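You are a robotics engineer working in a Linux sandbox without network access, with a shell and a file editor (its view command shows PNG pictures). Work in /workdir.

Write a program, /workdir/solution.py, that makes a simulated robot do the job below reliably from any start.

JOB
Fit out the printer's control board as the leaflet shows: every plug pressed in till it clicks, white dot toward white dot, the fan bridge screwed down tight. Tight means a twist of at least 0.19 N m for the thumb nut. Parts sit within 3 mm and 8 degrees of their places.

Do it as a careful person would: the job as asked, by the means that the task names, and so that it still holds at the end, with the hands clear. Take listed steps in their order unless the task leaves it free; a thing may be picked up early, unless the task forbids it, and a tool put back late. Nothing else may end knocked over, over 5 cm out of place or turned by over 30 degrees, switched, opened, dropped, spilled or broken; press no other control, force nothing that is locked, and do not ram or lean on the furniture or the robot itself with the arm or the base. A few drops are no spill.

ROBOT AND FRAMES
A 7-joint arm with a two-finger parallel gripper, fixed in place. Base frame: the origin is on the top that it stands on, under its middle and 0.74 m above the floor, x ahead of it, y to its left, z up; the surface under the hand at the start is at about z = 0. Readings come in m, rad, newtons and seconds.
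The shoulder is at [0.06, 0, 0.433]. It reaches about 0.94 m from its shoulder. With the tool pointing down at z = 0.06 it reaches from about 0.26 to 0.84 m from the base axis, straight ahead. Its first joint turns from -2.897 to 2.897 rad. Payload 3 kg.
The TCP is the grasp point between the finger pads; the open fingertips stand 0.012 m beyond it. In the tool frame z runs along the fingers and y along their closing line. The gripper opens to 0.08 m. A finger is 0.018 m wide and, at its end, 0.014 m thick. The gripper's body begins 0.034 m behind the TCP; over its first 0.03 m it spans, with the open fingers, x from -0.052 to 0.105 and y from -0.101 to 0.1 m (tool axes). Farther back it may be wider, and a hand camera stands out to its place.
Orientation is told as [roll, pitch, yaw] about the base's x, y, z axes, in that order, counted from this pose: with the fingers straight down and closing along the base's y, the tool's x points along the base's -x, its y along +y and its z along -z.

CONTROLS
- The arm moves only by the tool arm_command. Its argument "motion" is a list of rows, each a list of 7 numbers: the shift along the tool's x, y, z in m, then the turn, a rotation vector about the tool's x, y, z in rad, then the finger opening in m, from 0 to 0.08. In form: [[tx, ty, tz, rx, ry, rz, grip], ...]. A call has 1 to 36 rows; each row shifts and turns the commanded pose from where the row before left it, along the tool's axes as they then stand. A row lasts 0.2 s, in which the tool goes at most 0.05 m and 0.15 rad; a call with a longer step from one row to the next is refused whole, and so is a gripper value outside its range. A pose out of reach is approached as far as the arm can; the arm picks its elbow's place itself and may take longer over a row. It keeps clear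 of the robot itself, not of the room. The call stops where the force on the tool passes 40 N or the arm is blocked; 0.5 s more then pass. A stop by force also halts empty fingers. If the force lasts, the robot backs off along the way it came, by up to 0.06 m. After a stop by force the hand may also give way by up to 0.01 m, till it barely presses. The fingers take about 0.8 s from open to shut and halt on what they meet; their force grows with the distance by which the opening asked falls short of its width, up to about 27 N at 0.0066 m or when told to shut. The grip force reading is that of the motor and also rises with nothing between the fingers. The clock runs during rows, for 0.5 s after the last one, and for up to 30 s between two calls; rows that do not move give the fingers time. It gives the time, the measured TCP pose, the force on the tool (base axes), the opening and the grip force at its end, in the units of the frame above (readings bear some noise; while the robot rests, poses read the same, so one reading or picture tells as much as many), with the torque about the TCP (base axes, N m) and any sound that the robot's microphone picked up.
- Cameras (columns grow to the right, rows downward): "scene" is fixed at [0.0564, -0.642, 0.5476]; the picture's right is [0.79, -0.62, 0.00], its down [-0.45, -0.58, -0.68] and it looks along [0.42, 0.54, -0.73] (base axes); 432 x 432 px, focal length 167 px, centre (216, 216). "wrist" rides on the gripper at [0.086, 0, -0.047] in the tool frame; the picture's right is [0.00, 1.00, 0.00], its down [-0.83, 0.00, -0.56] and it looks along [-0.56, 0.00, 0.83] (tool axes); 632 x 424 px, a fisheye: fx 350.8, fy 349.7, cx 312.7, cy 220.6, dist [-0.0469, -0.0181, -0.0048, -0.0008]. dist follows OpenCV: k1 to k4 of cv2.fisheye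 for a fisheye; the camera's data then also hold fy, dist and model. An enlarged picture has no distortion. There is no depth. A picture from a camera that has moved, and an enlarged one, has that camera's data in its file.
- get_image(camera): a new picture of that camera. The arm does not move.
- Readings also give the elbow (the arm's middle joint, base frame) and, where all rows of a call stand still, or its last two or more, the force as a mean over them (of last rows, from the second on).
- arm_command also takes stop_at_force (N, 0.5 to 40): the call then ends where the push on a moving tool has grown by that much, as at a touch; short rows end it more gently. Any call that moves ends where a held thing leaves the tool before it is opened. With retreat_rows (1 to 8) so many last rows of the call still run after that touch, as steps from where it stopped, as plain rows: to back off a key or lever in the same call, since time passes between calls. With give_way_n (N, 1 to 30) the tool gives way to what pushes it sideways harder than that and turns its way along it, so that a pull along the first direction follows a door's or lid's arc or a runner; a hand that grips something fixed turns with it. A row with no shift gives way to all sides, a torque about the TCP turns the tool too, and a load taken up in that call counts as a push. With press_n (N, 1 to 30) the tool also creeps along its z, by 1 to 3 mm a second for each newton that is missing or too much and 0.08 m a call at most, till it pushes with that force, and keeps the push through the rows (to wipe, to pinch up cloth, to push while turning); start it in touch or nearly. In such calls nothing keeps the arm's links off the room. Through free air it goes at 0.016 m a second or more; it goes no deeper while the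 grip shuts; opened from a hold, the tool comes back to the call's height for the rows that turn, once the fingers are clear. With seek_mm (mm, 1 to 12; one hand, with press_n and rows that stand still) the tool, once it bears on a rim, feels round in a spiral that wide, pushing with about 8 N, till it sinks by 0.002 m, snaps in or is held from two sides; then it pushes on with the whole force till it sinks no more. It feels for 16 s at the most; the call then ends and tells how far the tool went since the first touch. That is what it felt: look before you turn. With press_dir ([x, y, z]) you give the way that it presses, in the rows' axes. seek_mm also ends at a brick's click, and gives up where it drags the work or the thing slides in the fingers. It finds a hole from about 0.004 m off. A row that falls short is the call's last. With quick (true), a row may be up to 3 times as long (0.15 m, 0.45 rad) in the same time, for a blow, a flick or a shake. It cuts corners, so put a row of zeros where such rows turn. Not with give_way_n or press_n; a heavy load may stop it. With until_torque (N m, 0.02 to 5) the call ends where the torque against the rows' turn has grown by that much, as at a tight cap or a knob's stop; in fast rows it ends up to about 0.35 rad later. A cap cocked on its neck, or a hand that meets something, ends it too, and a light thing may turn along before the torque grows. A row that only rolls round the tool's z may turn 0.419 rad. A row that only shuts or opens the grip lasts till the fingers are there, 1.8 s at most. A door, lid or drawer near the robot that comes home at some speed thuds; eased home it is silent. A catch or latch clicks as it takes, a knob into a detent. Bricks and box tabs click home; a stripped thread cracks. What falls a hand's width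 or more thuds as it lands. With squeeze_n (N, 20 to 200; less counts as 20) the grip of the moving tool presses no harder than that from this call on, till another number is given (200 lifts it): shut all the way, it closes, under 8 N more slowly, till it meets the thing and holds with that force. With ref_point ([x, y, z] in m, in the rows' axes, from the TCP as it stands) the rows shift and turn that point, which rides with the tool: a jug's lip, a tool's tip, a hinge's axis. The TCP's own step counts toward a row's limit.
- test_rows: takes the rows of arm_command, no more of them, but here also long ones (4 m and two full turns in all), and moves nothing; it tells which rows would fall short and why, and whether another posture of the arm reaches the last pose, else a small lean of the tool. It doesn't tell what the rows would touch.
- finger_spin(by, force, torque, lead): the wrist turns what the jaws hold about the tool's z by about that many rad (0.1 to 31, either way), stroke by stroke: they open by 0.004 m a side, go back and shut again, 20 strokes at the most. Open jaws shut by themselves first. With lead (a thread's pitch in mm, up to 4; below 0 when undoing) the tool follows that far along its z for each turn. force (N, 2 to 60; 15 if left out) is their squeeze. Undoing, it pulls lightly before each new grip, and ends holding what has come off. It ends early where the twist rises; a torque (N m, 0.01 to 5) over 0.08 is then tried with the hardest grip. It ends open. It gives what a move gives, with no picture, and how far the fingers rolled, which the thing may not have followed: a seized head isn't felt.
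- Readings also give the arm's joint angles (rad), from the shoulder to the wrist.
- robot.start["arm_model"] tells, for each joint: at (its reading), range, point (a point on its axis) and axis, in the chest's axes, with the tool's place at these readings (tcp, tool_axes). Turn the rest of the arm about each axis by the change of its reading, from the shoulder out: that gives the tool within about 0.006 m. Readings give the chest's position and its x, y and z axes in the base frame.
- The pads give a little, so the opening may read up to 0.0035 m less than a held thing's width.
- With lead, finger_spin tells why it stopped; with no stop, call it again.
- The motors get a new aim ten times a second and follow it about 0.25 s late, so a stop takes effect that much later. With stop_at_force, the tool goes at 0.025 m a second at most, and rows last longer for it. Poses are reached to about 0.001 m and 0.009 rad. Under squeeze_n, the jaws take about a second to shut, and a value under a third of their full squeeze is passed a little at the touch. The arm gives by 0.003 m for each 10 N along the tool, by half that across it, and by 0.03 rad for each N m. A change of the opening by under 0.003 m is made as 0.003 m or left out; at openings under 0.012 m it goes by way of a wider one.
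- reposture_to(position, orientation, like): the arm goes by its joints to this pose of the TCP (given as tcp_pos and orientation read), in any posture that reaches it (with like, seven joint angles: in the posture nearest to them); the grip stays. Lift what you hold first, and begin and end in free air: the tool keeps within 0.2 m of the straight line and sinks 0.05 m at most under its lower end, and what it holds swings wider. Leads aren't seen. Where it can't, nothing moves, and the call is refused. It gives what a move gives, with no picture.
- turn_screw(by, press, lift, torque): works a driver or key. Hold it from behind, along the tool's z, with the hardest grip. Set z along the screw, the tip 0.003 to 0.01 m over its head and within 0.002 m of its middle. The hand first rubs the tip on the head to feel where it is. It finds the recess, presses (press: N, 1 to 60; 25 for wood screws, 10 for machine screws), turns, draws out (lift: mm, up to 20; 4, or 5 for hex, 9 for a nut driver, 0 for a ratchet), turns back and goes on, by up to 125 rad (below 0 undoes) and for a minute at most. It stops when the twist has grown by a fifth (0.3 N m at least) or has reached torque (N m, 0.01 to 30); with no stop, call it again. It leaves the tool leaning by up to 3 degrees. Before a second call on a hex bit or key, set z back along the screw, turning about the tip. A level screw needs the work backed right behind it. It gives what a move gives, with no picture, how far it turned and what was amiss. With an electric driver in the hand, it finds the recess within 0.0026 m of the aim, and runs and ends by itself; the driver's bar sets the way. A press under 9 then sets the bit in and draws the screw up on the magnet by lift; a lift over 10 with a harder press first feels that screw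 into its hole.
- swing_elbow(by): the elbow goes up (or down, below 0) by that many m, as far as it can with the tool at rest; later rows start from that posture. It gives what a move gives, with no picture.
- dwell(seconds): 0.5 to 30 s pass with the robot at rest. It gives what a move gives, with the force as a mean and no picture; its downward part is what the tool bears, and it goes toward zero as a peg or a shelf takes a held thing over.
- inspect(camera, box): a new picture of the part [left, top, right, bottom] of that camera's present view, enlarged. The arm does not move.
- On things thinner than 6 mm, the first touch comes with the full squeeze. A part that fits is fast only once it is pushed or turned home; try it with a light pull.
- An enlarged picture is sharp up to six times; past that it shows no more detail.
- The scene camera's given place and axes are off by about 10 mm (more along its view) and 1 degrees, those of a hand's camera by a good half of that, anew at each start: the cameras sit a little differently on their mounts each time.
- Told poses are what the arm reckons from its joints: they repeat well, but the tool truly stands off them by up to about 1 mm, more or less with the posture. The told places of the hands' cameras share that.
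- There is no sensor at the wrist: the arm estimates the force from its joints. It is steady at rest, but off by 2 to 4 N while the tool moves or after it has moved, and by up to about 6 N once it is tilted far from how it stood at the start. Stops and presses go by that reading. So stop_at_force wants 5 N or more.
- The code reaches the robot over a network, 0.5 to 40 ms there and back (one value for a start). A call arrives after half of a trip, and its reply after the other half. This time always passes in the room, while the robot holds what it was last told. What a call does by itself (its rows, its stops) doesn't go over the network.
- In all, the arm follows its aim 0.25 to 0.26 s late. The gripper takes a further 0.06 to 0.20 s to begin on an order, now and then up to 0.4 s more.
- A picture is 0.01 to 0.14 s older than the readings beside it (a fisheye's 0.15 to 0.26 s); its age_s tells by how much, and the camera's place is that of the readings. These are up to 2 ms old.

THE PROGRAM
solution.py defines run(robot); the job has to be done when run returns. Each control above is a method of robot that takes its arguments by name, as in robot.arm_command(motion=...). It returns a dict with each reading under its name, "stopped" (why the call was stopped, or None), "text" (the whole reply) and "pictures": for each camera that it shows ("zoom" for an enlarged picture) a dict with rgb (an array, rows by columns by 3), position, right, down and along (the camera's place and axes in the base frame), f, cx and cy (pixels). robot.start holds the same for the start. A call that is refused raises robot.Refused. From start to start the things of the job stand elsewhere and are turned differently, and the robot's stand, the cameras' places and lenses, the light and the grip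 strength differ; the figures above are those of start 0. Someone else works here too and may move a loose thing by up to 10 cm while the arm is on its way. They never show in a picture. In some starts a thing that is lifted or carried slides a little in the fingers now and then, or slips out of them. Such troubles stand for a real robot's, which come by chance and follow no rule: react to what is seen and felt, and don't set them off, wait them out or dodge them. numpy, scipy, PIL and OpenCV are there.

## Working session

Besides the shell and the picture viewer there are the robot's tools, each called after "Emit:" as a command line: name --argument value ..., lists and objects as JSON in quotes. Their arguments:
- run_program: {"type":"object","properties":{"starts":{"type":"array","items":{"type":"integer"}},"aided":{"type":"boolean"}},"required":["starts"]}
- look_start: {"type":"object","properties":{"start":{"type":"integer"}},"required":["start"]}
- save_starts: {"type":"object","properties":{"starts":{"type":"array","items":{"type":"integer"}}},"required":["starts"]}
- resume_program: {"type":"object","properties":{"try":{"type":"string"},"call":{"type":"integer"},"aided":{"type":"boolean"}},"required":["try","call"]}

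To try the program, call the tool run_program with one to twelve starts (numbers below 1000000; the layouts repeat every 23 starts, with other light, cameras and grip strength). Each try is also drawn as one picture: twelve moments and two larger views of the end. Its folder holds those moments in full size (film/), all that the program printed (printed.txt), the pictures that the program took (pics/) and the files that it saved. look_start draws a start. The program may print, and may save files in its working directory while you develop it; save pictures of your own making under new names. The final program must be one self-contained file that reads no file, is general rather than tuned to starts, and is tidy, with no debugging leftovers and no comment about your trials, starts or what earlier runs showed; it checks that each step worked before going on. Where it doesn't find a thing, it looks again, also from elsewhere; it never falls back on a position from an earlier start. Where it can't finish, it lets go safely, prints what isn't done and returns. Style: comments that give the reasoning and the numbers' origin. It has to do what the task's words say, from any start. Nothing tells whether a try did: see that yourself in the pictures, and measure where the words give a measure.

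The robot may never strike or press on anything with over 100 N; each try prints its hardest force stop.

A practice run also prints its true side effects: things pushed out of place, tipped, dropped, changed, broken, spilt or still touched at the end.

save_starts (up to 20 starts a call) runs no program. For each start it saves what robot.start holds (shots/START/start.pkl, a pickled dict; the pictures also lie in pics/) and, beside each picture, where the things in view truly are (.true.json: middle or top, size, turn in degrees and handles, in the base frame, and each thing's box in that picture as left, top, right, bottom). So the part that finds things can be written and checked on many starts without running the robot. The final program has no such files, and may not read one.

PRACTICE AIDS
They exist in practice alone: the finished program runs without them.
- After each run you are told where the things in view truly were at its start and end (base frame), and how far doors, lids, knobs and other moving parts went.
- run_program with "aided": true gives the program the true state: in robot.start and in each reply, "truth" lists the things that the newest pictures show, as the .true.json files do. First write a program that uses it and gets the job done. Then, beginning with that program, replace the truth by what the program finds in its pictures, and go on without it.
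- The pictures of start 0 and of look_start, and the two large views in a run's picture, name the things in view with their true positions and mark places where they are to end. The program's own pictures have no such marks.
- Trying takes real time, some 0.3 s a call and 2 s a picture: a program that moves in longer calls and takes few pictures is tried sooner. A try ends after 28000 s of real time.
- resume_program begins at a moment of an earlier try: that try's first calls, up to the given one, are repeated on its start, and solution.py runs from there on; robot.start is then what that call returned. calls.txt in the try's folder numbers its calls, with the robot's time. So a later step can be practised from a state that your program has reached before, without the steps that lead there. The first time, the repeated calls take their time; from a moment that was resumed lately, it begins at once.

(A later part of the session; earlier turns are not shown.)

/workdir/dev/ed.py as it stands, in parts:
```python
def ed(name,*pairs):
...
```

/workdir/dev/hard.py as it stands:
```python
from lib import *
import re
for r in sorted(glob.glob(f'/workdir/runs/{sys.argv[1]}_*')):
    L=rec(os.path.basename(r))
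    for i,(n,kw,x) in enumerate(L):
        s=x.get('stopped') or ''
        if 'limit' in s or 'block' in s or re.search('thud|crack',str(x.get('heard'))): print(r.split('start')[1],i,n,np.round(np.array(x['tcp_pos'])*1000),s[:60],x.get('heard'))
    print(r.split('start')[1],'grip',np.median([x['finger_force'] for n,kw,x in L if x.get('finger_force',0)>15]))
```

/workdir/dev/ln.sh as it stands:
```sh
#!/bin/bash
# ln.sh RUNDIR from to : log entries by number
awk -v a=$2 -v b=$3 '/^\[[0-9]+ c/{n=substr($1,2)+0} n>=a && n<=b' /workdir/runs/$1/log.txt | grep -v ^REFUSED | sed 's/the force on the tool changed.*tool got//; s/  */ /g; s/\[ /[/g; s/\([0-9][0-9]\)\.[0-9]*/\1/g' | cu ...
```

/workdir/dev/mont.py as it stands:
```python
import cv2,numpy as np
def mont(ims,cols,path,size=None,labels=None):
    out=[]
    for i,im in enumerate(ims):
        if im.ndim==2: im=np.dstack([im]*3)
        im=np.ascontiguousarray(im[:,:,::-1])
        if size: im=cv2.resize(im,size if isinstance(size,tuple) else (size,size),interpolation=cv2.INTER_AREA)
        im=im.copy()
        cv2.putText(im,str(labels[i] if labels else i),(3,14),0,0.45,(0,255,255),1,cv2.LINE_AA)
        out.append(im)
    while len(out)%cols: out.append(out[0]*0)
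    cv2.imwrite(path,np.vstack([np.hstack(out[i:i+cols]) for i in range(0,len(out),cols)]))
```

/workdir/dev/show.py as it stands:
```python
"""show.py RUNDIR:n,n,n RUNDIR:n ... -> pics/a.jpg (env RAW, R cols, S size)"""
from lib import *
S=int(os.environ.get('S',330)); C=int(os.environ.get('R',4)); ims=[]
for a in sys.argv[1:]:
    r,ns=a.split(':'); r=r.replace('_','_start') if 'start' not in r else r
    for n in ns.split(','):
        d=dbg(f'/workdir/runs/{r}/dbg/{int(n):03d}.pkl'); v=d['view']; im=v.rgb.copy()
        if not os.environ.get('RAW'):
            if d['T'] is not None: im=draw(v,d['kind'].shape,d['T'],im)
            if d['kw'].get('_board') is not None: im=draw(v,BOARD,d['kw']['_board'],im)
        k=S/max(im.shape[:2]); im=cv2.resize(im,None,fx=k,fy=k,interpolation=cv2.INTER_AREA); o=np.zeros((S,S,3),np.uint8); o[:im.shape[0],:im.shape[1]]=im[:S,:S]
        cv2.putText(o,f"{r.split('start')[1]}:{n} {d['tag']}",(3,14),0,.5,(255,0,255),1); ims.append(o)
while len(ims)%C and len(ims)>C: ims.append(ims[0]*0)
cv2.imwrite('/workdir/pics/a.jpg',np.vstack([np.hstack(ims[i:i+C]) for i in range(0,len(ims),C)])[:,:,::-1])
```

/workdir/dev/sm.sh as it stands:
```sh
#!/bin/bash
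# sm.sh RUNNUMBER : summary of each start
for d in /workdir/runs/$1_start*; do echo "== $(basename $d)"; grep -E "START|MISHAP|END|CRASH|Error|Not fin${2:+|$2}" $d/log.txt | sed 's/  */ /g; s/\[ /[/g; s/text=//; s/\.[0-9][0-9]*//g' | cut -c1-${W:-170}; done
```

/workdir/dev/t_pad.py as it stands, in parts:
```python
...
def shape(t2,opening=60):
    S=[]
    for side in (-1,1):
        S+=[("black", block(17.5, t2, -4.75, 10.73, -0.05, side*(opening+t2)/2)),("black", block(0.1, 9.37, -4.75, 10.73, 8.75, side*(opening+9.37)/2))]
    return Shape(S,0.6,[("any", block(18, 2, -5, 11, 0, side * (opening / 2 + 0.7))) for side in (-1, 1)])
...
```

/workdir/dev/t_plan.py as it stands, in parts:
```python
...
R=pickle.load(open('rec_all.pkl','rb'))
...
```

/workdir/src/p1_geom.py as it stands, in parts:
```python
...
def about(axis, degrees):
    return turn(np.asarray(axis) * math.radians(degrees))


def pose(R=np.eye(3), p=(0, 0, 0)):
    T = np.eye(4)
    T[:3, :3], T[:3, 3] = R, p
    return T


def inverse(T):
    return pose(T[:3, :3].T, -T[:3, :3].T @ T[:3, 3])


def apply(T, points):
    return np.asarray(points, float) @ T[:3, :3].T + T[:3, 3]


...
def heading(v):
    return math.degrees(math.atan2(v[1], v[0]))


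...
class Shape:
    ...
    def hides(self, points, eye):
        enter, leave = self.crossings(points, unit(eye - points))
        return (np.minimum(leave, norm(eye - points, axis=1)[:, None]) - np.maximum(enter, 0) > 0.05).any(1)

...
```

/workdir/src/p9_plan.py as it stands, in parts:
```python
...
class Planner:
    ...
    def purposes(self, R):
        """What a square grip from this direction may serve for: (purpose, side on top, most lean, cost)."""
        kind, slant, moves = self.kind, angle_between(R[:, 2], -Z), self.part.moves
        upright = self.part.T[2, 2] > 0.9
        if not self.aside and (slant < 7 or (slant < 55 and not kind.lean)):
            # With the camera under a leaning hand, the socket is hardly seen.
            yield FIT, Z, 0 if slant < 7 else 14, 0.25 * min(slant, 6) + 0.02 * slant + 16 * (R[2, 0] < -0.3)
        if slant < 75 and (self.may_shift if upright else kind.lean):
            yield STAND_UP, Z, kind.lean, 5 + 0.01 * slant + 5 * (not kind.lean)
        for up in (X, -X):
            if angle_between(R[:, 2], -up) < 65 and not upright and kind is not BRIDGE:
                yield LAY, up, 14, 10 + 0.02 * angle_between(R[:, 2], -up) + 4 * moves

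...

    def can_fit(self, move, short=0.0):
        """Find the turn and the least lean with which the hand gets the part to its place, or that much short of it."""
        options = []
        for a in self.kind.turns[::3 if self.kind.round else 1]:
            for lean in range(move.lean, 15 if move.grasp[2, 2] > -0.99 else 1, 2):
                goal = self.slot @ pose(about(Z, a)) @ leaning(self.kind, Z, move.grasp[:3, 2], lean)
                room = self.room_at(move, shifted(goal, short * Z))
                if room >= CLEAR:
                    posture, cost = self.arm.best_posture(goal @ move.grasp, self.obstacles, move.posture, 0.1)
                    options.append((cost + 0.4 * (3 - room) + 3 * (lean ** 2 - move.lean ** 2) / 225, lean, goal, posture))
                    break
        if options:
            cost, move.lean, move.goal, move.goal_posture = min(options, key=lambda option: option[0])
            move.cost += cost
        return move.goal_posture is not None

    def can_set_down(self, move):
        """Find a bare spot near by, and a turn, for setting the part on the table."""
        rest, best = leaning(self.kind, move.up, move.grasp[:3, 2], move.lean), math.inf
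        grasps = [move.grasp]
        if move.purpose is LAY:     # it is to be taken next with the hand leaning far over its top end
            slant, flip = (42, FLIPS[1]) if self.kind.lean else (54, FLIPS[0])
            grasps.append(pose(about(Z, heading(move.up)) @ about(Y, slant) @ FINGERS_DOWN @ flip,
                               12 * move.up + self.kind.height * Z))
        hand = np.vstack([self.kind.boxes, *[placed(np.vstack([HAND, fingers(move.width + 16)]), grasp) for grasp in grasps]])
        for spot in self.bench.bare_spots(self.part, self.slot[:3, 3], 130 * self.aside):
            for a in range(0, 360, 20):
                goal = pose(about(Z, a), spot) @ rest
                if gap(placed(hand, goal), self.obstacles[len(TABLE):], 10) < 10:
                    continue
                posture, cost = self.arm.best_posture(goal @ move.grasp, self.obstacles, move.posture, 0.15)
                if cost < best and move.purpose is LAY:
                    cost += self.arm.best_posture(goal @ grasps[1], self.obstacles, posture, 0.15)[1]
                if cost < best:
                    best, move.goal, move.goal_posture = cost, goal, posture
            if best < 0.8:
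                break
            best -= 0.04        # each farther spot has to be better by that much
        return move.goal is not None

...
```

```bash
cd /workdir && dev/ln.sh 022_start20 290 306; echo; dev/ln.sh 022_start22 274 286; echo; dev/ln.sh 022_start4 267 278; python dev/show.py 022_20:292,294,298
```

```text
[290 c505] plan red fuse purpose=fit cost=8.27 lean=1 width=19 opening=35 tcp=[13 0. 16] up=[0.76 0. -0.65] d=[3.33 1.39]
[291 c508] grip off=[-0.48 0.43 0.14] width=17 want=19 force=[-2.6 0.5 0.6] ff=27
[292 c516] held red fuse [562 189 80 ] up [-0.15 -0.01 0.99] ratings=[1.42] change=[1.28 0.77 0.8 0.24 -9.76 0.36]
[293 c516] depth along=-2.21 across=1.62
[294 c520] held red fuse [560 189 34] up [0.2 0.01 0.98] ratings=[1.3 1.23 1.2 1.01 1.08 0.73 0.22] change=[0.74 -0.33 -0.5 0.71 10 0.84]
[295 c520] depth along=0.11 across=1.46
[296 c520] place red fuse [560 189 34] up [0.2 0.01 0.98] score=0.65 board=[0.27 0.06 0.15 0.03 -0.03 0.08]
[297 c520] lineup off=[2.62 -0.13 -2.32 -0.23 10 1.01] lag=[-0.1 -0.2 -0.34 0.06 0.12 -0.17]
[298 c522] held red fuse [566 187 16] up [0.06 0.02 1. ] ratings=[0.16 0.18 0.14 0.15 0.18 0.05 0.16] change=[12 2.16 5.81 2.4 2.39 1.77]
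[299 c522] lineup off=[0.71 -0.31 0.19 -0.15 0.09 -0.02] lag=[0.87 -0.33 0.38 -0.09 0.12 -0.03]
[300 c524] enter left=4.31 off=[-0.35 0.78 4.31] force=[-0.5 -1.4 0.8] heard=
[301 c525] press off=[2.25 0.68 0.91] force=[-1.6 -1.8 16] heard= stopped=None
[302 c532] top off=[4.46 -0.02 2.73] force=[-2.3 -0.8 4. ] heard=
[303 c536] top off=[4.86 -0.12 1.23] force=[-3.4 -5.1 31] heard=
[304 c541] top off=[1.26 3.28 -10] force=[-0.9 -0.1 -0.8] heard=
[305 c542] MISHAP text=the red fuse didn't click at=[562 191 79] t=800
[306 c548] board score=0.53 step=[0.02 0.04 0.17]

[274 c477] plan red fuse purpose=fit cost=9.6 lean=7 width=19 opening=35 tcp=[-13 0. 17] up=[0.74 0.01 -0.68] d=[0.89 2.79]
[275 c480] grip off=[0.97 0.66 0.39] width=17 want=19 force=[1.8 0. -1. ] ff=28
[276 c485] held red fuse [485 159 76] up [-0.12 -0.01 0.99] ratings=[1.71] change=[0.61 0.06 1.36 0.71 0.42 -0.02]
[277 c485] depth along=0.38 across=1.48
[278 c488] held red fuse [485 159 34] up [-0.11 0. 0.99] ratings=[1.67] change=[-0.32 0.14 -0.23 -0.68 -0.44 -0.89]
[279 c488] depth along=0.16 across=1.12
[280 c488] place red fuse [485 159 34] up [-0.11 0. 0.99] score=0.62 board=[-0.17 -0.24 0.26 0.01 -0.03 0.01]
[281 c488] lineup off=[0.69 -0.53 0.41 0.02 -0.52 -1.05] lag=[1.01 -0.17 0.45 -0.04 -0.04 0.06]
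[282 c490] held red fuse [486 159 29] up [-0.12 0. 0.99] ratings=[1.68] change=[0.03 0.04 0.01 -0.18 -0.12 -0.12]
[283 c490] depth along=0.01 across=1.16
[284 c490] place red fuse [486 159 29] up [-0.12 0. 0.99] score=0.7 board=[-0.07 -0.27 0.44 0.03 0.03 -0.01]
[285 c490] lineup off=[-0.17 -0.09 -0.36 0.16 -0.02 -0.28] lag=[0.3 -0.11 -0.59 0.05 0.03 -0.02]
[286 c492] enter left=3.36 off=[-0.58 -0.36 3.36] force=[1.3 1.5 -1.4] heard=

[267 c457] plan red fuse purpose=fit cost=9.55 lean=6 width=19 opening=35 tcp=[-13 0. 17] up=[0.75 0. -0.66] d=[1.15 2.33]
[268 c460] grip off=[-0.53 -0.43 -0.77] width=17 want=19 force=[1.2 -3.7 1. ] ff=35
[269 c466] held red fuse [456 -161 75] up [-0.09 -0.01 1. ] ratings=[1.75] change=[0.68 0.71 2.27 0.73 -0.96 -0.48]
[270 c466] depth along=0.71 across=2.35
[271 c470] held red fuse [456 -162 33] up [-0.11 0.01 0.99] ratings=[1.64] change=[0.15 -0.09 0.21 -0.82 0.32 -0.78]
[272 c470] depth along=0.8 across=2.56
[273 c470] place red fuse [456 -162 33] up [-0.11 0.01 0.99] score=0.66 board=[-0.38 -0.49 0.35 -0.03 -0.03 -0.14]
[274 c470] lineup off=[-0.15 0.44 0.8 0.46 -0.09 -1.15] lag=[0.49 1.22 0.24 0.11 -0.12 0.1 ]
[275 c472] held red fuse [456 -161 28] up [-0.1 -0. 0.99] ratings=[1.72] change=[-0.34 0.2 0.22 -0.21 -0.19 -0.32]
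[276 c472] depth along=1.14 across=2.6
[277 c472] place red fuse [456 -161 28] up [-0.1 -0. 0.99] score=0.71 board=[-0.96 0.51 0.13 0.08 0.12 0.21]
[278 c472] lineup off=[-0.28 0.47 0.21 -0.08 0.04 -0.2 ] lag=[-0. 0.45 0.4 0.02 -0.05 -0.12]
```

View /workdir/pics/a.jpg

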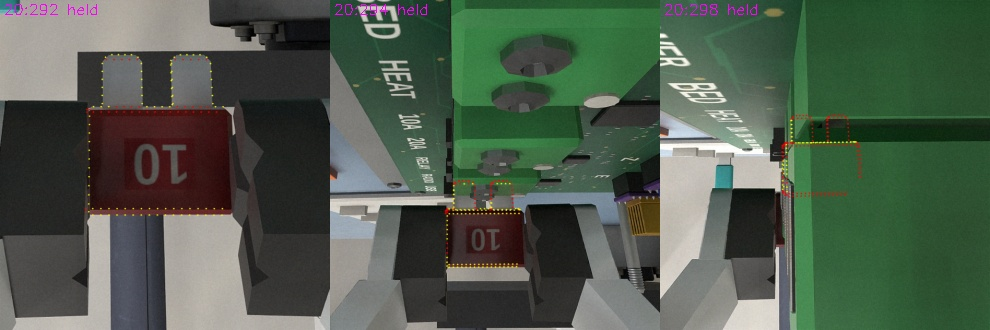

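```bash
cd /workdir && grep -n "def hides" -A14 src/p1_geom.py && cat dev/ed.py && cd dev && cat > e3.py <<'EOF'
from ed import ed
ed('p9',
'''            # With the camera under a leaning hand, the socket is hardly seen.
            yield FIT, Z, 0 if slant < 7 else 14, 0.25 * min(slant, 6) + 0.02 * slant + 16 * (R[2, 0] < -0.3)
''','''            yield FIT, Z, 0 if slant < 7 else 14, 0.25 * min(slant, 6) + 0.02 * slant
''',
'''            slant, flip = (42, FLIPS[1]) if self.kind.lean else (54, FLIPS[0])
            grasps.append(pose(about(Z, heading(move.up)) @ about(Y, slant) @ FINGERS_DOWN @ flip,
''','''            grasps.append(pose(about(Z, heading(move.up)) @ about(Y, 42) @ FINGERS_DOWN @ FLIPS[1],
''',
'''                    options.append((cost + 0.4 * (3 - room) + 3 * (lean ** 2 - move.lean ** 2) / 225, lean, goal, posture))
''','''                    cost += 0.4 * (3 - room) + 3 * (lean ** 2 - move.lean ** 2) / 225 + 5 * self.hidden_at(move, goal)
                    options.append((cost, lean, goal, posture))
''',
'''    def can_fit(self''','''    def hidden_at(self, move, goal):
        """Whether fitted parts would hide the part at `goal`, as they may from the camera under a leaning hand."""
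        ends = np.array([apply(goal @ move.grasp, CAMERA[:3, 3]), apply(goal, self.kind.shape.middle)])
        return any(part.kind.shape.hides(apply(inverse(part.T), ends[1:]), apply(inverse(part.T), ends[0]))[0]
                   for part in self.bench.parts if part.fitted)

    def can_fit(self''')
EOF
python e3.py && time python t_plan.py
```

```text
180:    def hides(self, points, eye):
181-        enter, leave = self.crossings(points, unit(eye - points))
182-        return (np.minimum(leave, norm(eye - points, axis=1)[:, None]) - np.maximum(enter, 0) > 0.05).any(1)
183-
184-    def first_hit(self, origins, directions):
185-        """Index of the solid that each ray meets first, or -1."""
186-        enter, leave = self.crossings(origins, directions)
187-        enter[leave <= enter] = np.inf
188-        return np.where(np.isfinite(enter).any(1), enter.argmin(1), -1)
189-
190-    def facing_edges(self, eye):
191-        sight = eye - self.points
192-        a, b = (sight * self.side_a).sum(1) > 0, (sight * self.side_b).sum(1) > 0
193-        return np.flatnonzero(np.where(self.sharp, a | b, a ^ b))
def ed(name,*pairs):
    import glob
    p=glob.glob(f'/workdir/src/{name}*.py')[0]; s=open(p).read()
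    for a,b in zip(pairs[::2],pairs[1::2]):
        if isinstance(a,tuple):
            i=s.index(a[0]); j=s.index(a[1],i) if a[1] else len(s); s=s[:i]+b+s[j:]
        else:
            assert s.count(a)==1,(s.count(a),a); s=s.replace(a,b)
    open(p,'w').write(s)
0 n=18:  blu:lsf blu:lsf blu:s8f blu:sf gol:l1sf gre:s2f gre:s1f gre:s1f red:lf4 yel:lf rel:s1f wir:f fir:f spa:f spa:f fan:f thu:f thu:f  t=9
1 n=16:  blu:s1f blu:s9f blu:s10f blu:lsf gol:lsf gre:s2f gre:s2f gre:s3f yel:lf rel:ls1f wir:Xf fir:f spa:f fan:f thu:f thu:f  t=10
2 n=15:  blu:lsf blu:lsf gre:s5f gre:ls2f gre:s3f red:Xl3f4 yel:f9 rel:ls2f wir:f fir:f spa:f spa:f fan:f thu:f thu:f  t=8
3 n=18:  blu:lsf blu:s6f blu:s6f blu:s3f gol:lsf gre:ls2f gre:s4f gre:s3f red:f12 yel:lf rel:s1f wir:f fir:f spa:f spa:f fan:f thu:f thu:f  t=7
4 n=15:  blu:lsf blu:s2f gol:X[20]lsf gre:s1f gre:s1f red:lf4 yel:lf rel:sssf wir:f fir:f spa:f spa:f fan:f thu:f thu:f  t=10
5 n=16:  blu:sf blu:l1sf blu:lsf gol:s6f gre:s1f gre:ls2f gre:s1f red:lf4 yel:lf wir:f fir:f spa:f spa:f fan:f thu:f thu:f  t=7
6 n=18:  blu:Xl4[18]sf blu:Xl[17]sf blu:s4f blu:s3f gol:l1sf gre:s9f gre:s5f gre:s5f red:Xlf4 yel:f4 rel:s4f wir:f fir:f spa:f spa:f fan:f thu:f thu:f  t=9
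7 n=17:  blu:lsf blu:s3f blu:lsf blu:l5sf gre:sf gre:s3f gre:(fir)s[11]sf red:lf4 yel:f10 rel:ls1f wir:f fir:f spa:f spa:f fan:f thu:f thu:f  t=10
8 n=17:  blu:lsf blu:s3f blu:s8[11]f gol:lsf gre:sf gre:s2f gre:ls2f red:lf4 yel:f1 rel:s1f wir:f fir:f spa:f spa:sf fan:f thu:f thu:f  t=13
9 n=18:  blu:lsf blu:lsf blu:s1f blu:lsf gol:s3f gre:s6f gre:ls2f gre:s8f red:lf4 yel:f2[11] rel:ls1f wir:f fir:f spa:f spa:f fan:f thu:f thu:f  t=8
10 n=18:  blu:lsf blu:s10f blu:lsf blu:X[21]s3f gol:s4f gre:ls2f gre:s3f gre:s3f red:Xlf4 yel:f6 rel:ls1f wir:f fir:f spa:f spa:f fan:f thu:f thu:f  t=10
11 n=17:  blu:s3f blu:sf blu:s4f blu:lsf gol:s8f gre:s3f gre:s5f gre:s5f red:lf4 yel:lf wir:f[7] fir:f spa:f spa:f fan:f thu:f thu:f  t=8
12 n=18:  blu:s8f blu:s3f blu:s6f blu:lsf gol:lsf gre:s4f gre:ls2f gre:s2f red:f4[12] yel:lf rel:s1f wir:f fir:f spa:f spa:f fan:f thu:f thu:f  t=8
13 n=18:  blu:lsf blu:l1sf blu:lsf blu:s3f gol:s11f gre:s2f gre:s1f gre:s1f red:lf4 yel:l3f rel:s3f wir:f fir:f spa:f spa:f fan:f thu:f thu:f  t=10
14 n=18:  blu:l1sf blu:lsf blu:lsf blu:lsf gol:s4f gre:s3f gre:s1f gre:X[20]sf red:lf4 yel:f5[13] rel:s3f wir:f fir:f spa:f spa:f fan:f thu:f thu:f  t=12
15 n=16:  blu:s6f blu:lsf blu:lsf gol:lsf gre:ls2f gre:ls2f gre:s2f red:f2[14] yel:f5 rel:s2f wir:f fir:f spa:f spa:f fan:f thu:f  t=11
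16 n=18:  blu:sf blu:sf blu:s6f blu:s3f gol:s4f gre:s4f gre:ls2f gre:ls2f red:lf4 yel:l2f rel:s1f wir:f fir:f spa:f spa:f fan:f thu:f thu:sf  t=13
17 n=18:  blu:s4f blu:s3f blu:s3f blu:lsf gol:lsf gre:Xs5f gre:s3f gre:s3f red:lf4 yel:l3f rel:ls1f wir:f fir:f spa:f spa:f fan:f thu:f thu:f  t=11
18 n=16:  blu:lsf blu:s3f blu:s3f gol:s3f gre:ls2f gre:s[13]f gre:(fir)s[11]l1[16]s1f red:lf4 yel:l2f wir:f[7] fir:f spa:f spa:f fan:f thu:f thu:f  t=14
19 n=15:  blu:s6f blu:s1f gol:lsf gre:ls2f gre:s3f gre:s1f red:f11[12] yel:Xlf rel:l1s2f wir:f fir:f spa:f fan:f thu:f thu:f  t=7
20 n=16:  blu:s1f blu:lsf blu:lsf gol:s6f gre:ls2f gre:s4f gre:(wir)s[12]l11s2f red:lf4 yel:lf rel:s3f wir:f fir:f spa:f fan:f thu:f thu:f  t=9
21 n=18:  blu:lsf blu:s6f blu:s1[11]f blu:s3f gol:lsf gre:ls2f gre:s2f gre:ls2f red:Xlf4 yel:lf rel:ls1f wir:f[6] fir:f spa:f spa:f fan:f thu:f thu:f  t=8
22 n=16:  blu:lss3f blu:lsf blu:f gol:s4f gre:sf gre:ls2f gre:s7f red:f4[11] yel:(rel)l(fan)sl1f rel:s2f wir:f fir:f spa:f spa:f fan:f thu:f  t=11
real	2m1.037s
user	3m51.570s
sys	0m0.623s
```

```bash
cd /workdir && python dev/build.py dev && cat dev/build.py && cat solution.py
```

```text
"""build.py final|dev -> /workdir/solution.py"""
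import sys,glob,re,shutil
if sys.argv[1]=='dev': shutil.copy('/workdir/dev/sol_dev.py','/workdir/solution.py'); sys.exit()
parts=[open(f).read().strip('\n') for f in sorted(glob.glob('/workdir/src/p*.py'))]
s='\n\n\n'.join(parts)+'\n'
s=''.join(l for l in s.splitlines(True) if not l.lstrip().startswith('DEBUG(') and not l.rstrip().endswith('# DEBUG'))
assert 'DEBUG' not in s; compile(s,'solution.py','exec')
open(sys.argv[2] if len(sys.argv)>2 else '/workdir/solution.py','w').write(s); print(s.count('\n'),'lines')
import sys,time,traceback; sys.path.insert(0,'/workdir/dev')
import lib
from lib import *
def run(robot):
    out=sys.stdout; sys.stdout=open('log.txt','w'); t0=time.time()
    robot=Rec(robot); J=lib.Job; jobs=[]
    def make(r):
        j=J(r); jobs.append(j); lib._dbg.update(on=True,robot=robot,arm=j.arm,job=j); return j
    lib.Job=make
    try: lib.run(robot)
    except Exception: traceback.print_exc(file=sys.stdout); print('CRASH')
    try: audit(robot,jobs[0])
    except Exception: traceback.print_exc(file=sys.stdout)
    print('END done',jobs[0].done,'real',round(time.time()-t0),'cpu',round(time.process_time()),'calls',robot.n)
    sys.stdout.flush(); sys.stdout=out
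```

Emit:
run_program --starts '[20,6,14]' --aided true

```text
start 20: the program ran to its end; ended at 1383 s after 836 calls; force stops 0; side effects: none; picture: runs/024_start20/film.png
truly, at the start (base frame, m): fan bridge middle [0.55, 0.282, 0.007], turned -180.0 degrees; white spacer middle [0.519, 0.354, 0.017], turned -41.0 degrees; white spacer middle [0.368, 0.044, 0.017], turned -54.0 degrees; blue motor driver middle [0.694, 0.183, 0.008], turned -103.0 degrees; blue motor driver middle [0.721, 0.315, 0.008], turned -56.0 degrees; blue motor driver middle [0.57, 0.049, 0.008], turned 136.0 degrees; green terminal plug middle [0.35, 0.398, 0.008], turned 27.0 degrees; green terminal plug middle [0.175, 0.186, 0.008], turned -153.0 degrees; green terminal plug middle [0.282, 0.378, 0.008], turned 103.0 degrees; red fuse middle [0.308, 0.075, 0.003], turned 58.0 degrees; yellow fuse middle [0.453, 0.372, 0.003], turned -27.0 degrees; orange relay middle [0.698, 0.134, 0.009], turned -9.0 degrees; wireless module middle [0.22, 0.181, 0.026], turned -172.0 degrees; teal firmware stick middle [0.234, 0.254, 0.027], turned -172.0 degrees; thumb nut middle [0.693, 0.367, 0.007], turned 142.0 degrees; thumb nut middle [0.616, 0.362, 0.007], turned 66.0 degrees
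truly, at the end (base frame, m): fan bridge middle [0.551, 0.115, 0.052], turned 180.0 degrees; blue motor driver middle [0.55, 0.115, 0.023], turned 180.0 degrees; blue motor driver middle [0.614, 0.115, 0.023], turned -180.0 degrees; green terminal plug middle [0.642, 0.19, 0.022], turned 180.0 degrees; green terminal plug middle [0.59, 0.19, 0.022], turned 180.0 degrees; green terminal plug middle [0.616, 0.19, 0.022], turned 179.0 degrees; red fuse middle [0.562, 0.19, 0.022], turned -180.0 degrees; yellow fuse middle [0.541, 0.19, 0.022], turned -180.0 degrees; orange relay middle [0.512, 0.19, 0.023], turned -180.0 degrees; wireless module middle [0.483, 0.19, 0.031], turned -179.0 degrees; teal firmware stick middle [0.457, 0.19, 0.032], turned 0.0 degrees; thumb nut middle [0.454, 0.115, 0.056], turned -146.0 degrees; thumb nut middle [0.646, 0.115, 0.056], turned 83.0 degrees; leaflet middle [0.508, -0.141, 0.133], turned 180.0 degrees; driver holder middle [0.81, 0.18, 0.006], turned -180.0 degrees; plug holder middle [0.284, 0.226, 0.006], turned -172.0 degrees

start 6: the program ran to its end; ended at 1409 s after 852 calls; force stops 1, the hardest at 40 N; side effects: none; picture: runs/024_start6/film.png
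truly, at the start (base frame, m): fan bridge middle [0.344, 0.092, 0.007], turned -86.0 degrees; white spacer middle [0.467, 0.103, 0.017], turned -8.0 degrees; white spacer middle [0.603, 0.391, 0.017], turned -34.0 degrees; blue motor driver middle [0.191, 0.387, 0.008], turned 134.0 degrees; blue motor driver middle [-0.014, 0.324, 0.008], turned 161.0 degrees; blue motor driver middle [0.08, 0.368, 0.008], turned 177.0 degrees; blue motor driver middle [0.24, 0.159, 0.008], turned 148.0 degrees; gold motor driver middle [0.265, 0.238, 0.011], turned 144.0 degrees; green terminal plug middle [0.809, 0.186, 0.008], turned -10.0 degrees; green terminal plug middle [0.517, 0.159, 0.008], turned -170.0 degrees; green terminal plug middle [0.681, 0.157, 0.008], turned -86.0 degrees; red fuse middle [0.366, 0.385, 0.007], turned -84.0 degrees; yellow fuse middle [0.596, 0.116, 0.003], turned -119.0 degrees; orange relay middle [0.254, 0.316, 0.009], turned -174.0 degrees; wireless module middle [0.726, 0.297, 0.026], turned -5.0 degrees; teal firmware stick middle [0.696, 0.229, 0.027], turned -5.0 degrees
truly, at the end (base frame, m): fan bridge middle [0.399, 0.335, 0.052], turned 0.0 degrees; blue motor driver middle [0.336, 0.335, 0.023], turned 0.0 degrees; blue motor driver middle [0.4, 0.335, 0.023], turned 1.0 degrees; green terminal plug middle [0.36, 0.26, 0.022], turned 0.0 degrees; green terminal plug middle [0.308, 0.26, 0.022], turned 0.0 degrees; green terminal plug middle [0.334, 0.26, 0.023], turned 0.0 degrees; red fuse middle [0.387, 0.26, 0.021], turned 0.0 degrees; yellow fuse middle [0.41, 0.26, 0.021], turned 0.0 degrees; orange relay middle [0.438, 0.26, 0.023], turned -1.0 degrees; wireless module middle [0.468, 0.26, 0.031], turned 0.0 degrees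; teal firmware stick middle [0.494, 0.26, 0.032], turned 180.0 degrees; thumb nut middle [0.304, 0.335, 0.056], turned -47.0 degrees; thumb nut middle [0.496, 0.335, 0.056], turned 43.0 degrees; leaflet middle [0.403, 0.569, 0.133], turned 13.0 degrees; driver holder middle [0.14, 0.27, 0.006], turned 0.0 degrees; plug holder middle [0.654, 0.267, 0.006], turned -5.0 degrees

start 14: the program ran to its end; ended at 651 s after 485 calls; force stops 0; side effects: none; picture: runs/024_start14/film.png
truly, at the start (base frame, m): fan bridge middle [0.292, 0.169, 0.007], turned 26.0 degrees; white spacer middle [0.67, 0.105, 0.017], turned -138.0 degrees; white spacer middle [0.223, -0.273, 0.017], turned 42.0 degrees; blue motor driver middle [0.716, 0.125, 0.008], turned -80.0 degrees; blue motor driver middle [0.84, 0.154, 0.008], turned -139.0 degrees; blue motor driver middle [0.632, 0.323, 0.014], turned -14.0 degrees; blue motor driver middle [0.528, 0.24, 0.008], turned -91.0 degrees; gold motor driver middle [0.398, 0.354, 0.008], turned -92.0 degrees; green terminal plug middle [0.265, -0.062, 0.014], turned -146.0 degrees; green terminal plug middle [0.164, 0.041, 0.008], turned -67.0 degrees; green terminal plug middle [0.324, 0.064, 0.008], turned 109.0 degrees; red fuse middle [0.442, -0.049, 0.007], turned -137.0 degrees; yellow fuse middle [0.345, -0.246, 0.003], turned 134.0 degrees; orange relay middle [0.454, 0.226, 0.009], turned 21.0 degrees; wireless module middle [0.265, -0.166, 0.026], turned -135.0 degrees; teal firmware stick middle [0.233, -0.099, 0.027], turned -135.0 degrees
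truly, at the end (base frame, m): fan bridge middle [0.292, 0.169, 0.007], turned 26.0 degrees; white spacer middle [0.67, 0.105, 0.017], turned -138.0 degrees; white spacer middle [0.223, -0.273, 0.017], turned 42.0 degrees; blue motor driver middle [0.565, 0.091, 0.023], turned -136.0 degrees; blue motor driver middle [0.52, 0.046, 0.023], turned -135.0 degrees; blue motor driver middle [0.497, 0.023, 0.023], turned -135.0 degrees; blue motor driver middle [0.542, 0.069, 0.023], turned -135.0 degrees; gold motor driver middle [0.474, 0.001, 0.023], turned -135.0 degrees; green terminal plug middle [0.513, 0.146, 0.022], turned -135.0 degrees; green terminal plug middle [0.164, 0.041, 0.008], turned -67.0 degrees; green terminal plug middle [0.532, 0.164, 0.022], turned -135.0 degrees; red fuse middle [0.442, -0.049, 0.007], turned -137.0 degrees; yellow fuse middle [0.345, -0.246, 0.003], turned 134.0 degrees; orange relay middle [0.454, 0.226, 0.009], turned 21.0 degrees; wireless module middle [0.265, -0.166, 0.026], turned -135.0 degrees; teal firmware stick middle [0.233, -0.099, 0.027], turned -135.0 degrees
```

```bash
cd /workdir; dev/sm.sh 024 "AUDIT"; python dev/hard.py 024; tail -30 runs/024_start14/log.txt | cut -c1-200
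```

```text
== 024_start14
[35 c44] START count=[4 1 3 1 1 1 1 1 2 1 2] t=40
[40 c48] MISHAP the blue driver isn't where it was at=[529. 237 83] t=50
[102 c156] MISHAP the held thing left the tool; the commanded pose is now the measured one at=[569 375 89] t=218
[235 c386] MISHAP the arm fell short at=[188 46 82. ] t=565
[238 c392] MISHAP the arm fell short at=[177 50 93] t=573
[241 c398] MISHAP the arm fell short at=[177 54 95] t=581
[244 c404] MISHAP the arm fell short at=[177 56 96] t=589
[247 c410] MISHAP the arm fell short at=[177 56 96] t=597
[250 c416] MISHAP the arm fell short at=[176 54 95. ] t=606
[253 c422] MISHAP the arm fell short at=[176 56 96. ] t=614
[256 c428] MISHAP the arm fell short at=[176 54 94] t=622
[259 c434] MISHAP the arm fell short at=[176 55 94] t=629
[262 c440] MISHAP the arm fell short at=[176 55. 95. ] t=638
[265 c446] MISHAP the arm fell short at=[176 55 95. ] t=646
Not finished, as the arm fell short. Not fitted: green plug, red fuse, yellow fuse, relay, wireless module, firmware stick, spacer, spacer, fan bridge, thumb nut, thumb n
AUDIT blue [-63, 35, 14] -1 | blue [1, 35, 14] -0 | blue [33, 35, 14] -0 | blue [-31, 34, 14] -0 | fan b [73, -214, -2] 161 | gold [65, 34, 14] -0 | green [-65, -40, 13] 
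END done 7 real 549 cpu 57 calls 452
== 024_start20
[36 c50] START count=[4 1 3 1 1 1 1 1 2 1 2] t=49
AUDIT blue [-33, 35, 13] 0 | blue [-1, 35, 13] 0 | blue [31, 35, 13] 0 | blue [-65, 35, 13] 0 | fan b [-2, 35, 42] 0 | gold [63, 35, 13] 0 | green [-93, -41, 12] 0 | gree
END done 18 real 1134 cpu 61 calls 836
== 024_start6
[52 c64] START count=[4 1 3 1 1 1 1 1 2 1 2] t=44
[97 c151] MISHAP the held thing left the tool; the commanded pose is now the measured one at=[54 440. 86] t=185
[131 c211] MISHAP the arm fell short at=[15. 350 385. ] t=276
[271 c452] MISHAP the held thing left the tool; the commanded pose is now the measured one at=[663 174 104] t=650
[433 c701] MISHAP stopped in row 4: the held thing left the tool; the commanded pose is now the measured one at=[601 391 72] t=1020
AUDIT blue [-63, 34, 13] -0 | blue [33, 34, 13] -0 | blue [-31, 34, 13] -0 | blue [1, 34, 13] 1 | fan b [0, 34, 42] -0 | gold [65, 34, 13] -0 | green [-39, -41, 12] -0 | 
END done 18 real 1136 cpu 64 calls 842
14 grip 35.0
20 grip 28.0
6 490 arm_command [359. 260.  31.] stopped in row 3: the force on the tool passed its limit at  snap
6 grip 39.9
REFUSED reposture_to {'position': [0.1668254781755179, 0.03879872149016076, 0.08314155333515373], 'orientation': [1.9590762099488277e-16, 0.8377580409572783, 0.20943951023931953], 'like': [0.669892155
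[253 c422] MISHAP  text=the arm fell short at=[176.9  56.1  96. ] t=614.0
[254 c425] scan  blobs=['white [481. 206.] 452']
[255 c425] plan green plug purpose=shift cost=20.24 lean=0 width=23.48 opening=39.48 tcp=[ 9.81  1.88 10.87] up=[ 0.74  0.   -0.67] d=[186.84  70.31]
REFUSED reposture_to {'position': [0.1668254781755179, 0.03879872149016076, 0.08314155333515373], 'orientation': [1.9590762099488277e-16, 0.8377580409572783, 0.20943951023931953], 'like': [0.669892155
REFUSED reposture_to {'position': [0.1668254781755179, 0.03879872149016076, 0.08314155333515373], 'orientation': [1.9590762099488277e-16, 0.8377580409572783, 0.20943951023931953], 'like': [0.669892155
REFUSED reposture_to {'position': [0.1668254781755179, 0.03879872149016076, 0.08314155333515373], 'orientation': [1.9590762099488277e-16, 0.8377580409572783, 0.20943951023931953], 'like': [0.669892155
[256 c428] MISHAP  text=the arm fell short at=[176.5  54.1  94.4] t=622.0
[257 c431] scan  blobs=['white [479. 204.] 436']
[258 c431] plan green plug purpose=shift cost=20.24 lean=0 width=23.48 opening=39.48 tcp=[ 9.81  1.88 10.87] up=[ 0.74  0.   -0.67] d=[186.12  70.14]
REFUSED reposture_to {'position': [0.1668254781755179, 0.03879872149016076, 0.08314155333515373], 'orientation': [1.9590762099488277e-16, 0.8377580409572783, 0.20943951023931953], 'like': [0.669892155
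REFUSED reposture_to {'position': [0.1668254781755179, 0.03879872149016076, 0.08314155333515373], 'orientation': [1.9590762099488277e-16, 0.8377580409572783, 0.20943951023931953], 'like': [0.669892155
REFUSED reposture_to {'position': [0.1668254781755179, 0.03879872149016076, 0.08314155333515373], 'orientation': [1.9590762099488277e-16, 0.8377580409572783, 0.20943951023931953], 'like': [0.669892155
[259 c434] MISHAP  text=the arm fell short at=[176.9  55.3  94.7] t=629.9
[260 c437] scan  blobs=['white [418. -10.] 136', 'white [480. 206.] 460']
[261 c437] plan green plug purpose=shift cost=20.24 lean=0 width=23.48 opening=39.48 tcp=[ 9.81  1.88 10.87] up=[ 0.74  0.   -0.67] d=[186.73  70.48]
REFUSED reposture_to {'position': [0.1668254781755179, 0.03879872149016076, 0.08314155333515373], 'orientation': [1.9590762099488277e-16, 0.8377580409572783, 0.20943951023931953], 'like': [0.669892155
REFUSED reposture_to {'position': [0.1668254781755179, 0.03879872149016076, 0.08314155333515373], 'orientation': [1.9590762099488277e-16, 0.8377580409572783, 0.20943951023931953], 'like': [0.669892155
REFUSED reposture_to {'position': [0.1668254781755179, 0.03879872149016076, 0.08314155333515373], 'orientation': [1.9590762099488277e-16, 0.8377580409572783, 0.20943951023931953], 'like': [0.669892155
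[262 c440] MISHAP  text=the arm fell short at=[176.7  55.   95. ] t=638.0
[263 c443] scan  blobs=['white [480. 205.] 428']
[264 c443] plan green plug purpose=shift cost=20.24 lean=0 width=23.48 opening=39.48 tcp=[ 9.81  1.88 10.87] up=[ 0.74  0.   -0.67] d=[186.25  70.35]
REFUSED reposture_to {'position': [0.1668254781755179, 0.03879872149016076, 0.08314155333515373], 'orientation': [1.9590762099488277e-16, 0.8377580409572783, 0.20943951023931953], 'like': [0.669892155
REFUSED reposture_to {'position': [0.1668254781755179, 0.03879872149016076, 0.08314155333515373], 'orientation': [1.9590762099488277e-16, 0.8377580409572783, 0.20943951023931953], 'like': [0.669892155
REFUSED reposture_to {'position': [0.1668254781755179, 0.03879872149016076, 0.08314155333515373], 'orientation': [1.9590762099488277e-16, 0.8377580409572783, 0.20943951023931953], 'like': [0.669892155
[265 c446] MISHAP  text=the arm fell short at=[176.7  55.4  95. ] t=646.0
Not finished, as the arm fell short. Not fitted: green plug, red fuse, yellow fuse, relay, wireless module, firmware stick, spacer, spacer, fan bridge, thumb nut, thumb nut
[266 c450] final 
AUDIT blue  [-63, 35, 14] -1 | blue  [1, 35, 14] -0 | blue  [33, 35, 14] -0 | blue  [-31, 34, 14] -0 | fan b [73, -214, -2] 161 | gold  [65, 34, 14] -0 | green [-65, -40, 13] -0 | green [254, -215, -1
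END done 7 real 549 cpu 57 calls 452
```

```bash
cd /workdir && grep -h REFUSED runs/02[1-4]_*/log.txt | sed "s/'like.*\]}//" | cut -c1-330 | sed 's/\(\.[0-9][0-9][0-9]\)[0-9]*/\1/g' | sort | uniq -c | sort -rn | head -20; sed -n 1,200p dev/lib.py | grep -n -E "^def |^class " ; dev/ln.sh 024_start6 126 133
```

```text
      1 REFUSED reposture_to {'position': [0.175, 0.393, 0.096], 'orientation': [0.355, -0.150, -0.947],  from [1.852, 0.56, -0.421, 2.51, 0.81, 0.131, 1.513] it found no way there; nothing moved
      1 REFUSED reposture_to {'position': [0.175, 0.393, 0.096], 'orientation': [0.355, -0.150, -0.947],  from [1.553, 0.445, -0.38, 2.438, 0.634, 0.393, 1.306] it found no way there; nothing moved
      1 REFUSED reposture_to {'position': [0.175, 0.393, 0.096], 'orientation': [0.355, -0.150, -0.947],  from [1.042, 0.23, -0.372, 2.283, 0.356, 0.939, 0.833] it found no way there; nothing moved
      1 REFUSED reposture_to {'position': [0.166, 0.038, 0.083], 'orientation': [1.959e-16, 0.837, 0.209],  from [0.651, 0.365, -0.176, 2.855, 0.316, 0.792, -0.443] it found no way there; nothing moved
      1 REFUSED reposture_to {'position': [0.166, 0.038, 0.083], 'orientation': [1.959e-16, 0.837, 0.209],  from [0.639, 0.363, -0.188, 2.852, 0.262, 0.785, -0.408] it found no way there; nothing moved
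      1 REFUSED reposture_to {'position': [0.166, 0.038, 0.083], 'orientation': [1.959e-16, 0.837, 0.209],  from [0.63, 0.358, -0.166, 2.862, 0.29, 0.78, -0.421] it found no way there; nothing moved
      1 REFUSED reposture_to {'position': [0.166, 0.038, 0.083], 'orientation': [1.959e-16, 0.837, 0.209],  from [0.63, -0.03, -0.178, 2.752, -0.281, 1.115, -0.86] it found no way there; nothing moved
      1 REFUSED reposture_to {'position': [0.166, 0.038, 0.083], 'orientation': [1.959e-16, 0.837, 0.209],  from [0.611, 0.23, -0.161, 2.819, 0.08, 0.897, -0.56] it found no way there; nothing moved
      1 REFUSED reposture_to {'position': [0.166, 0.038, 0.083], 'orientation': [1.959e-16, 0.837, 0.209],  from [0.583, 0.422, -0.187, 2.805, 0.325, 0.572, -0.318] it found no way there; nothing moved
      1 REFUSED reposture_to {'position': [0.166, 0.038, 0.083], 'orientation': [1.959e-16, 0.837, 0.209],  from [0.581, 0.452, -0.176, 2.85, 0.346, 0.611, -0.264] it found no way there; nothing moved
      1 REFUSED reposture_to {'position': [0.166, 0.038, 0.083], 'orientation': [1.959e-16, 0.837, 0.209],  from [0.564, 0.222, -0.091, 2.833, 0.11, 0.892, -0.567] it found no way there; nothing moved
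      1 REFUSED reposture_to {'position': [0.166, 0.038, 0.083], 'orientation': [1.959e-16, 0.837, 0.209],  from [0.55, 0.372, -0.187, 2.705, 0.264, 0.499, -0.419] it found no way there; nothing moved
      1 REFUSED reposture_to {'position': [0.166, 0.038, 0.083], 'orientation': [1.959e-16, 0.837, 0.209],  from [0.545, 0.353, -0.096, 2.862, 0.258, 0.771, -0.401] it found no way there; nothing moved
      1 REFUSED reposture_to {'position': [0.166, 0.038, 0.083], 'orientation': [1.959e-16, 0.837, 0.209],  from [0.534, 0.353, -0.086, 2.862, 0.251, 0.773, -0.394] it found no way there; nothing moved
      1 REFUSED reposture_to {'position': [0.166, 0.038, 0.083], 'orientation': [1.959e-16, 0.837, 0.209],  from [0.532, 0.353, -0.086, 2.861, 0.243, 0.771, -0.387] it found no way there; nothing moved
      1 REFUSED reposture_to {'position': [0.166, 0.038, 0.083], 'orientation': [1.959e-16, 0.837, 0.209],  from [0.527, 0.358, -0.082, 2.859, 0.25, 0.773, -0.393] it found no way there; nothing moved
      1 REFUSED reposture_to {'position': [0.166, 0.038, 0.083], 'orientation': [1.959e-16, 0.837, 0.209],  from [0.527, 0.351, -0.08, 2.864, 0.248, 0.771, -0.391] it found no way there; nothing moved
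      1 REFUSED reposture_to {'position': [0.166, 0.038, 0.083], 'orientation': [1.959e-16, 0.837, 0.209],  from [0.525, 0.353, -0.082, 2.862, 0.248, 0.768, -0.389] it found no way there; nothing moved
      1 REFUSED reposture_to {'position': [0.166, 0.038, 0.083], 'orientation': [1.959e-16, 0.837, 0.209],  from [0.52, 0.356, -0.077, 2.857, 0.251, 0.777, -0.398] it found no way there; nothing moved
      1 REFUSED reposture_to {'position': [0.166, 0.038, 0.083], 'orientation': [1.959e-16, 0.837, 0.209],  from [0.517, 0.227, -0.042, 2.827, 0.117, 0.897, -0.572] it found no way there; nothing moved
8:def draw(view,shape,T,im=None,up=1,col=None):
16:def fit_dims(model,par,groups,free,sigmas,spacing=1.0,fixpose=False,verbose=True):
40:def tri(obs):
45:def load(run): return pickle.load(open(glob.glob(f'/workdir/runs/{run}*/log.pkl')[0],'rb'))
46:def pic(path,mount=np.eye(4)):
49:def mk(s,spacing=1.0): return Shape([x for x in s if x[0][0]!='_'],spacing,[(x[0][1:],x[1]) for x in s if x[0][0]=='_'])
50:class Rec:
63:def rec(run):
68:def P_(l,k=None):
72:def DEBUG(tag,view=None,kind=None,T=None,**kw):
83:def dbg(path):
89:def audit(robot,j):
100:def restore(j,run,call):
105:def offline(run,call):
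[126 c200] plan blue driver purpose=fit cost=2.46 lean=0 width=12 opening=28 tcp=[0. 2.46 29 ] up=[0.05 0. -1. ] d=[8.87 89]
[127 c202] refit blue driver [19 326 12] up [-0.03 0.11 0.99] ratings=[1.29 1.38] dot=0 change=[-0.86 0.32 0.93 4.27 4.73 1.02] settle=0.0
[128 c202] plan blue driver purpose=fit cost=2.67 lean=0 width=12 opening=22 tcp=[-0. -1.5 26] up=[0.11 -0.03 -0.99] d=[6.22 178 ]
[129 c207] refit blue driver [19 327 11] up [-0.04 -0.04 1. ] ratings=[1.46 1.46] dot=1 change=[0.39 -0.44 -1.01 -7.24 -4.04 -1.2 ] settle=0.0
[130 c207] plan blue driver purpose=fit cost=2.59 lean=0 width=12 opening=28 tcp=[0. 2.46 29 ] up=[0.05 -0. -1. ] d=[6.39 178 ]
[131 c211] MISHAP text=the arm fell short at=[15 350 385 ] t=276
[132 c215] scan blobs=['white [328 366] 136', 'white [391 366] 130', 'white [422 367] 137', 'black [79 228] 879']
[133 c215] plan blue driver purpose=fit cost=2.49 lean=0 width=12 opening=28 tcp=[0. 2.46 29 ] up=[0.05 -0. -1. ] d=[168 50]
```

```bash
cd /workdir && sed -n '/^def offline/,/^def audit/p;/^def restore/,/^def offline/p;/^def rec/,/^def /p;/^class Rec/,/^def /p' dev/lib.py | head -90; cat src/p2_kin.py
```

```text
class Rec:
    """robot proxy that logs every call (pictures as jpg-free arrays) to log.pkl"""
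    def __init__(s,robot): s.r=robot; s.start=robot.start; s.Refused=robot.Refused; s.f=open('rec.pkl','wb'); s.n=0; s.put('start',{},robot.start); s.t=0
    def put(s,name,kw,r):
        r=dict(r); r['pictures']={k:{**p,'rgb':cv2.imencode('.jpg',np.ascontiguousarray(p['rgb'][:,:,::-1]),[cv2.IMWRITE_JPEG_QUALITY,96,cv2.IMWRITE_JPEG_SAMPLING_FACTOR,cv2.IMWRITE_JPEG_SAMPLING_FACTOR_444])[1]} for k,p in (r.get('pictures') or {}).items()}
        pickle.dump((name,kw,r),s.f); s.f.flush()
    def __getattr__(s,name):
        def f(**kw):
            t=time.time()
            try: r=getattr(s.r,name)(**kw)
            except s.Refused as e: print('REFUSED',name,kw,'from',_dbg['arm'].joints.tolist(),e,flush=True); raise
            s.t+=time.time()-t; s.n+=1; s.put(name,kw,r); return r
        return f
def rec(run):
def rec(run):
    f=open(sorted(glob.glob(f'/workdir/runs/{run}*/rec.pkl'),key=len)[0],'rb'); L=[]
    while True:
        try: L.append(pickle.load(f))
        except EOFError: return L
def P_(l,k=None):
def restore(j,run,call):
    d=pickle.load(open(f'/workdir/runs/{run}/state/{call}.pkl','rb')); b=j.bench
    b.board,b.leaflet,b.bare,b.failed_grips=d['board'],d['leaflet'],d['bare'],d['failed']; b.holders=[(*H,T) for H,T in zip((DRIVER_HOLDER,PLUG_HOLDER),d['holders'])]; b.parts=[]
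    for n,T,r,f,m in d['parts']: P=Part(KN[n],T,r); P.fitted=f; P.moves=m; b.parts.append(P)
    j.arm.mount,j.done,j.arm.aim,j.arm.grip=d['mount'],d['done'],d['aim'],d['grip']; return d
def offline(run,call):
def offline(run,call):
    """a Job in the state saved at that call, with no robot"""
    from types import SimpleNamespace as NS
    l=pickle.load(open(f'/workdir/runs/{run}/rec.pkl','rb')); st=dict(l[2]); st['pictures']={k:P_(l,k) for k in st['pictures']}
    j=Job(NS(start=st)); d=restore(j,run,call); j.arm.reading={**st,'joint angles':d['joints']}; return j
# ----------------------------------------------------------------------------------------------
# The arm's kinematics
# ----------------------------------------------------------------------------------------------

# Link vectors of robot.start["arm_model"] with all joints turned back to zero. There the joint
# axes are z, y, z, y, z, y, z and the tool's axes are the base's.
SHOULDER = np.array([60.0, 0, 433])
UPPER_ARM = np.array([82.5, 0, 316])
FOREARM = np.array([-82.5, 0, 384])
WRIST_TO_TCP = np.array([-88.0, 0, 207])
JOINT_LOW = np.array([-2.862, -1.728, -2.862, 0.105, -2.862, -0.576, -3.648])
JOINT_HIGH = np.array([2.862, 1.728, 2.862, 3.037, 2.862, 3.124, 2.077])
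FINGERS_DOWN = np.diag([-1.0, 1, -1])


def _spin(angles, i, j):
    R = np.zeros(np.shape(angles) + (3, 3))
    R[..., 3 - i - j, 3 - i - j] = 1
    R[..., i, i] = R[..., j, j] = np.cos(angles)
    R[..., j, i] = np.sin(angles)
    R[..., i, j] = -R[..., j, i]
    return R


def spin_y(angles):
    return _spin(angles, 2, 0)


def spin_z(angles):
    return _spin(angles, 0, 1)


def forward(q):
    """Tool pose, elbow and wrist for joint angles q."""
    R = spin_z(q[0]) @ spin_y(q[1]) @ spin_z(q[2])
    elbow = SHOULDER + R @ UPPER_ARM
    R = R @ spin_y(q[3])
    wrist = elbow + R @ FOREARM
    R = R @ spin_z(q[4]) @ spin_y(q[5])
    return pose(R @ spin_z(q[6]), wrist + R @ WRIST_TO_TCP), elbow, wrist


_ROLLS = np.arange(JOINT_LOW[6] + 0.03, JOINT_HIGH[6] - 0.02, 0.04)
_UNROLL = spin_z(-_ROLLS)


def postures(T):
    """All joint postures that reach the tool pose T, in closed form for each last-joint angle."""
    R6 = T[:3, :3] @ _UNROLL
    v6 = (T[:3, 3] - SHOULDER) @ R6 - WRIST_TO_TCP      # shoulder to wrist, in link 6's axes
    upper, fore = norm(UPPER_ARM), norm(FOREARM)
    bend = ((v6 ** 2).sum(1) - upper ** 2 - fore ** 2) / (2 * upper * fore)
    stretched = math.asin(UPPER_ARM[0] / upper) - math.asin(FOREARM[0] / fore)
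    q4 = stretched + np.arccos(np.clip(bend, -1, 1))
    v4 = UPPER_ARM @ spin_y(q4) + FOREARM               # the same line in the forearm's axes
    ratio = v4[:, 2] / np.hypot(v6[:, 0], v6[:, 2])
    i = np.repeat(np.flatnonzero((abs(bend) < 1) & (abs(ratio) < 1)), 2)
    if not len(i):
        return np.zeros((0, 7))
    R6, v6, q4, v4 = R6[i], v6[i], q4[i], v4[i]
    q6 = np.resize([1, -1], len(i)) * np.arccos(ratio[i]) - np.arctan2(v6[:, 0], v6[:, 2])
    v5 = np.einsum("nij,nj->ni", spin_y(q6), v6)
    q5 = np.arctan2(0, v4[:, 0]) - np.arctan2(v5[:, 1], v5[:, 0])
    R3 = R6 @ spin_y(-q6) @ spin_z(-q5) @ spin_y(-q4)
    q = np.c_[np.arctan2(R3[:, 1, 2], R3[:, 0, 2]), np.arccos(np.clip(R3[:, 2, 2], -1, 1)),
              np.arctan2(R3[:, 2, 1], -R3[:, 2, 0]), q4, q5, q6, _ROLLS[i]]
    q = np.vstack([q, q * [1, -1, 1, 1, 1, 1, 1] + [math.pi, 0, math.pi, 0, 0, 0, 0]])
    q[:, :6] = (q[:, :6] + math.pi) % (2 * math.pi) - math.pi
    return q[((q > JOINT_LOW + 0.02) & (q < JOINT_HIGH - 0.02)).all(1)]


def strain(q):
    """How awkward a posture is: joints near their stops, the arm stretched, the elbow swung out."""
    room = np.minimum(q - JOINT_LOW, JOINT_HIGH - q)
    return (3 * (np.maximum(1 - room / 0.35, 0) ** 2).sum(-1)
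            + 3 * np.maximum((1.0 - q[..., 3]) / 0.5, 0) ** 2
            + 0.5 * q[..., 2] ** 2 + 0.15 * q[..., 4] ** 2)
```

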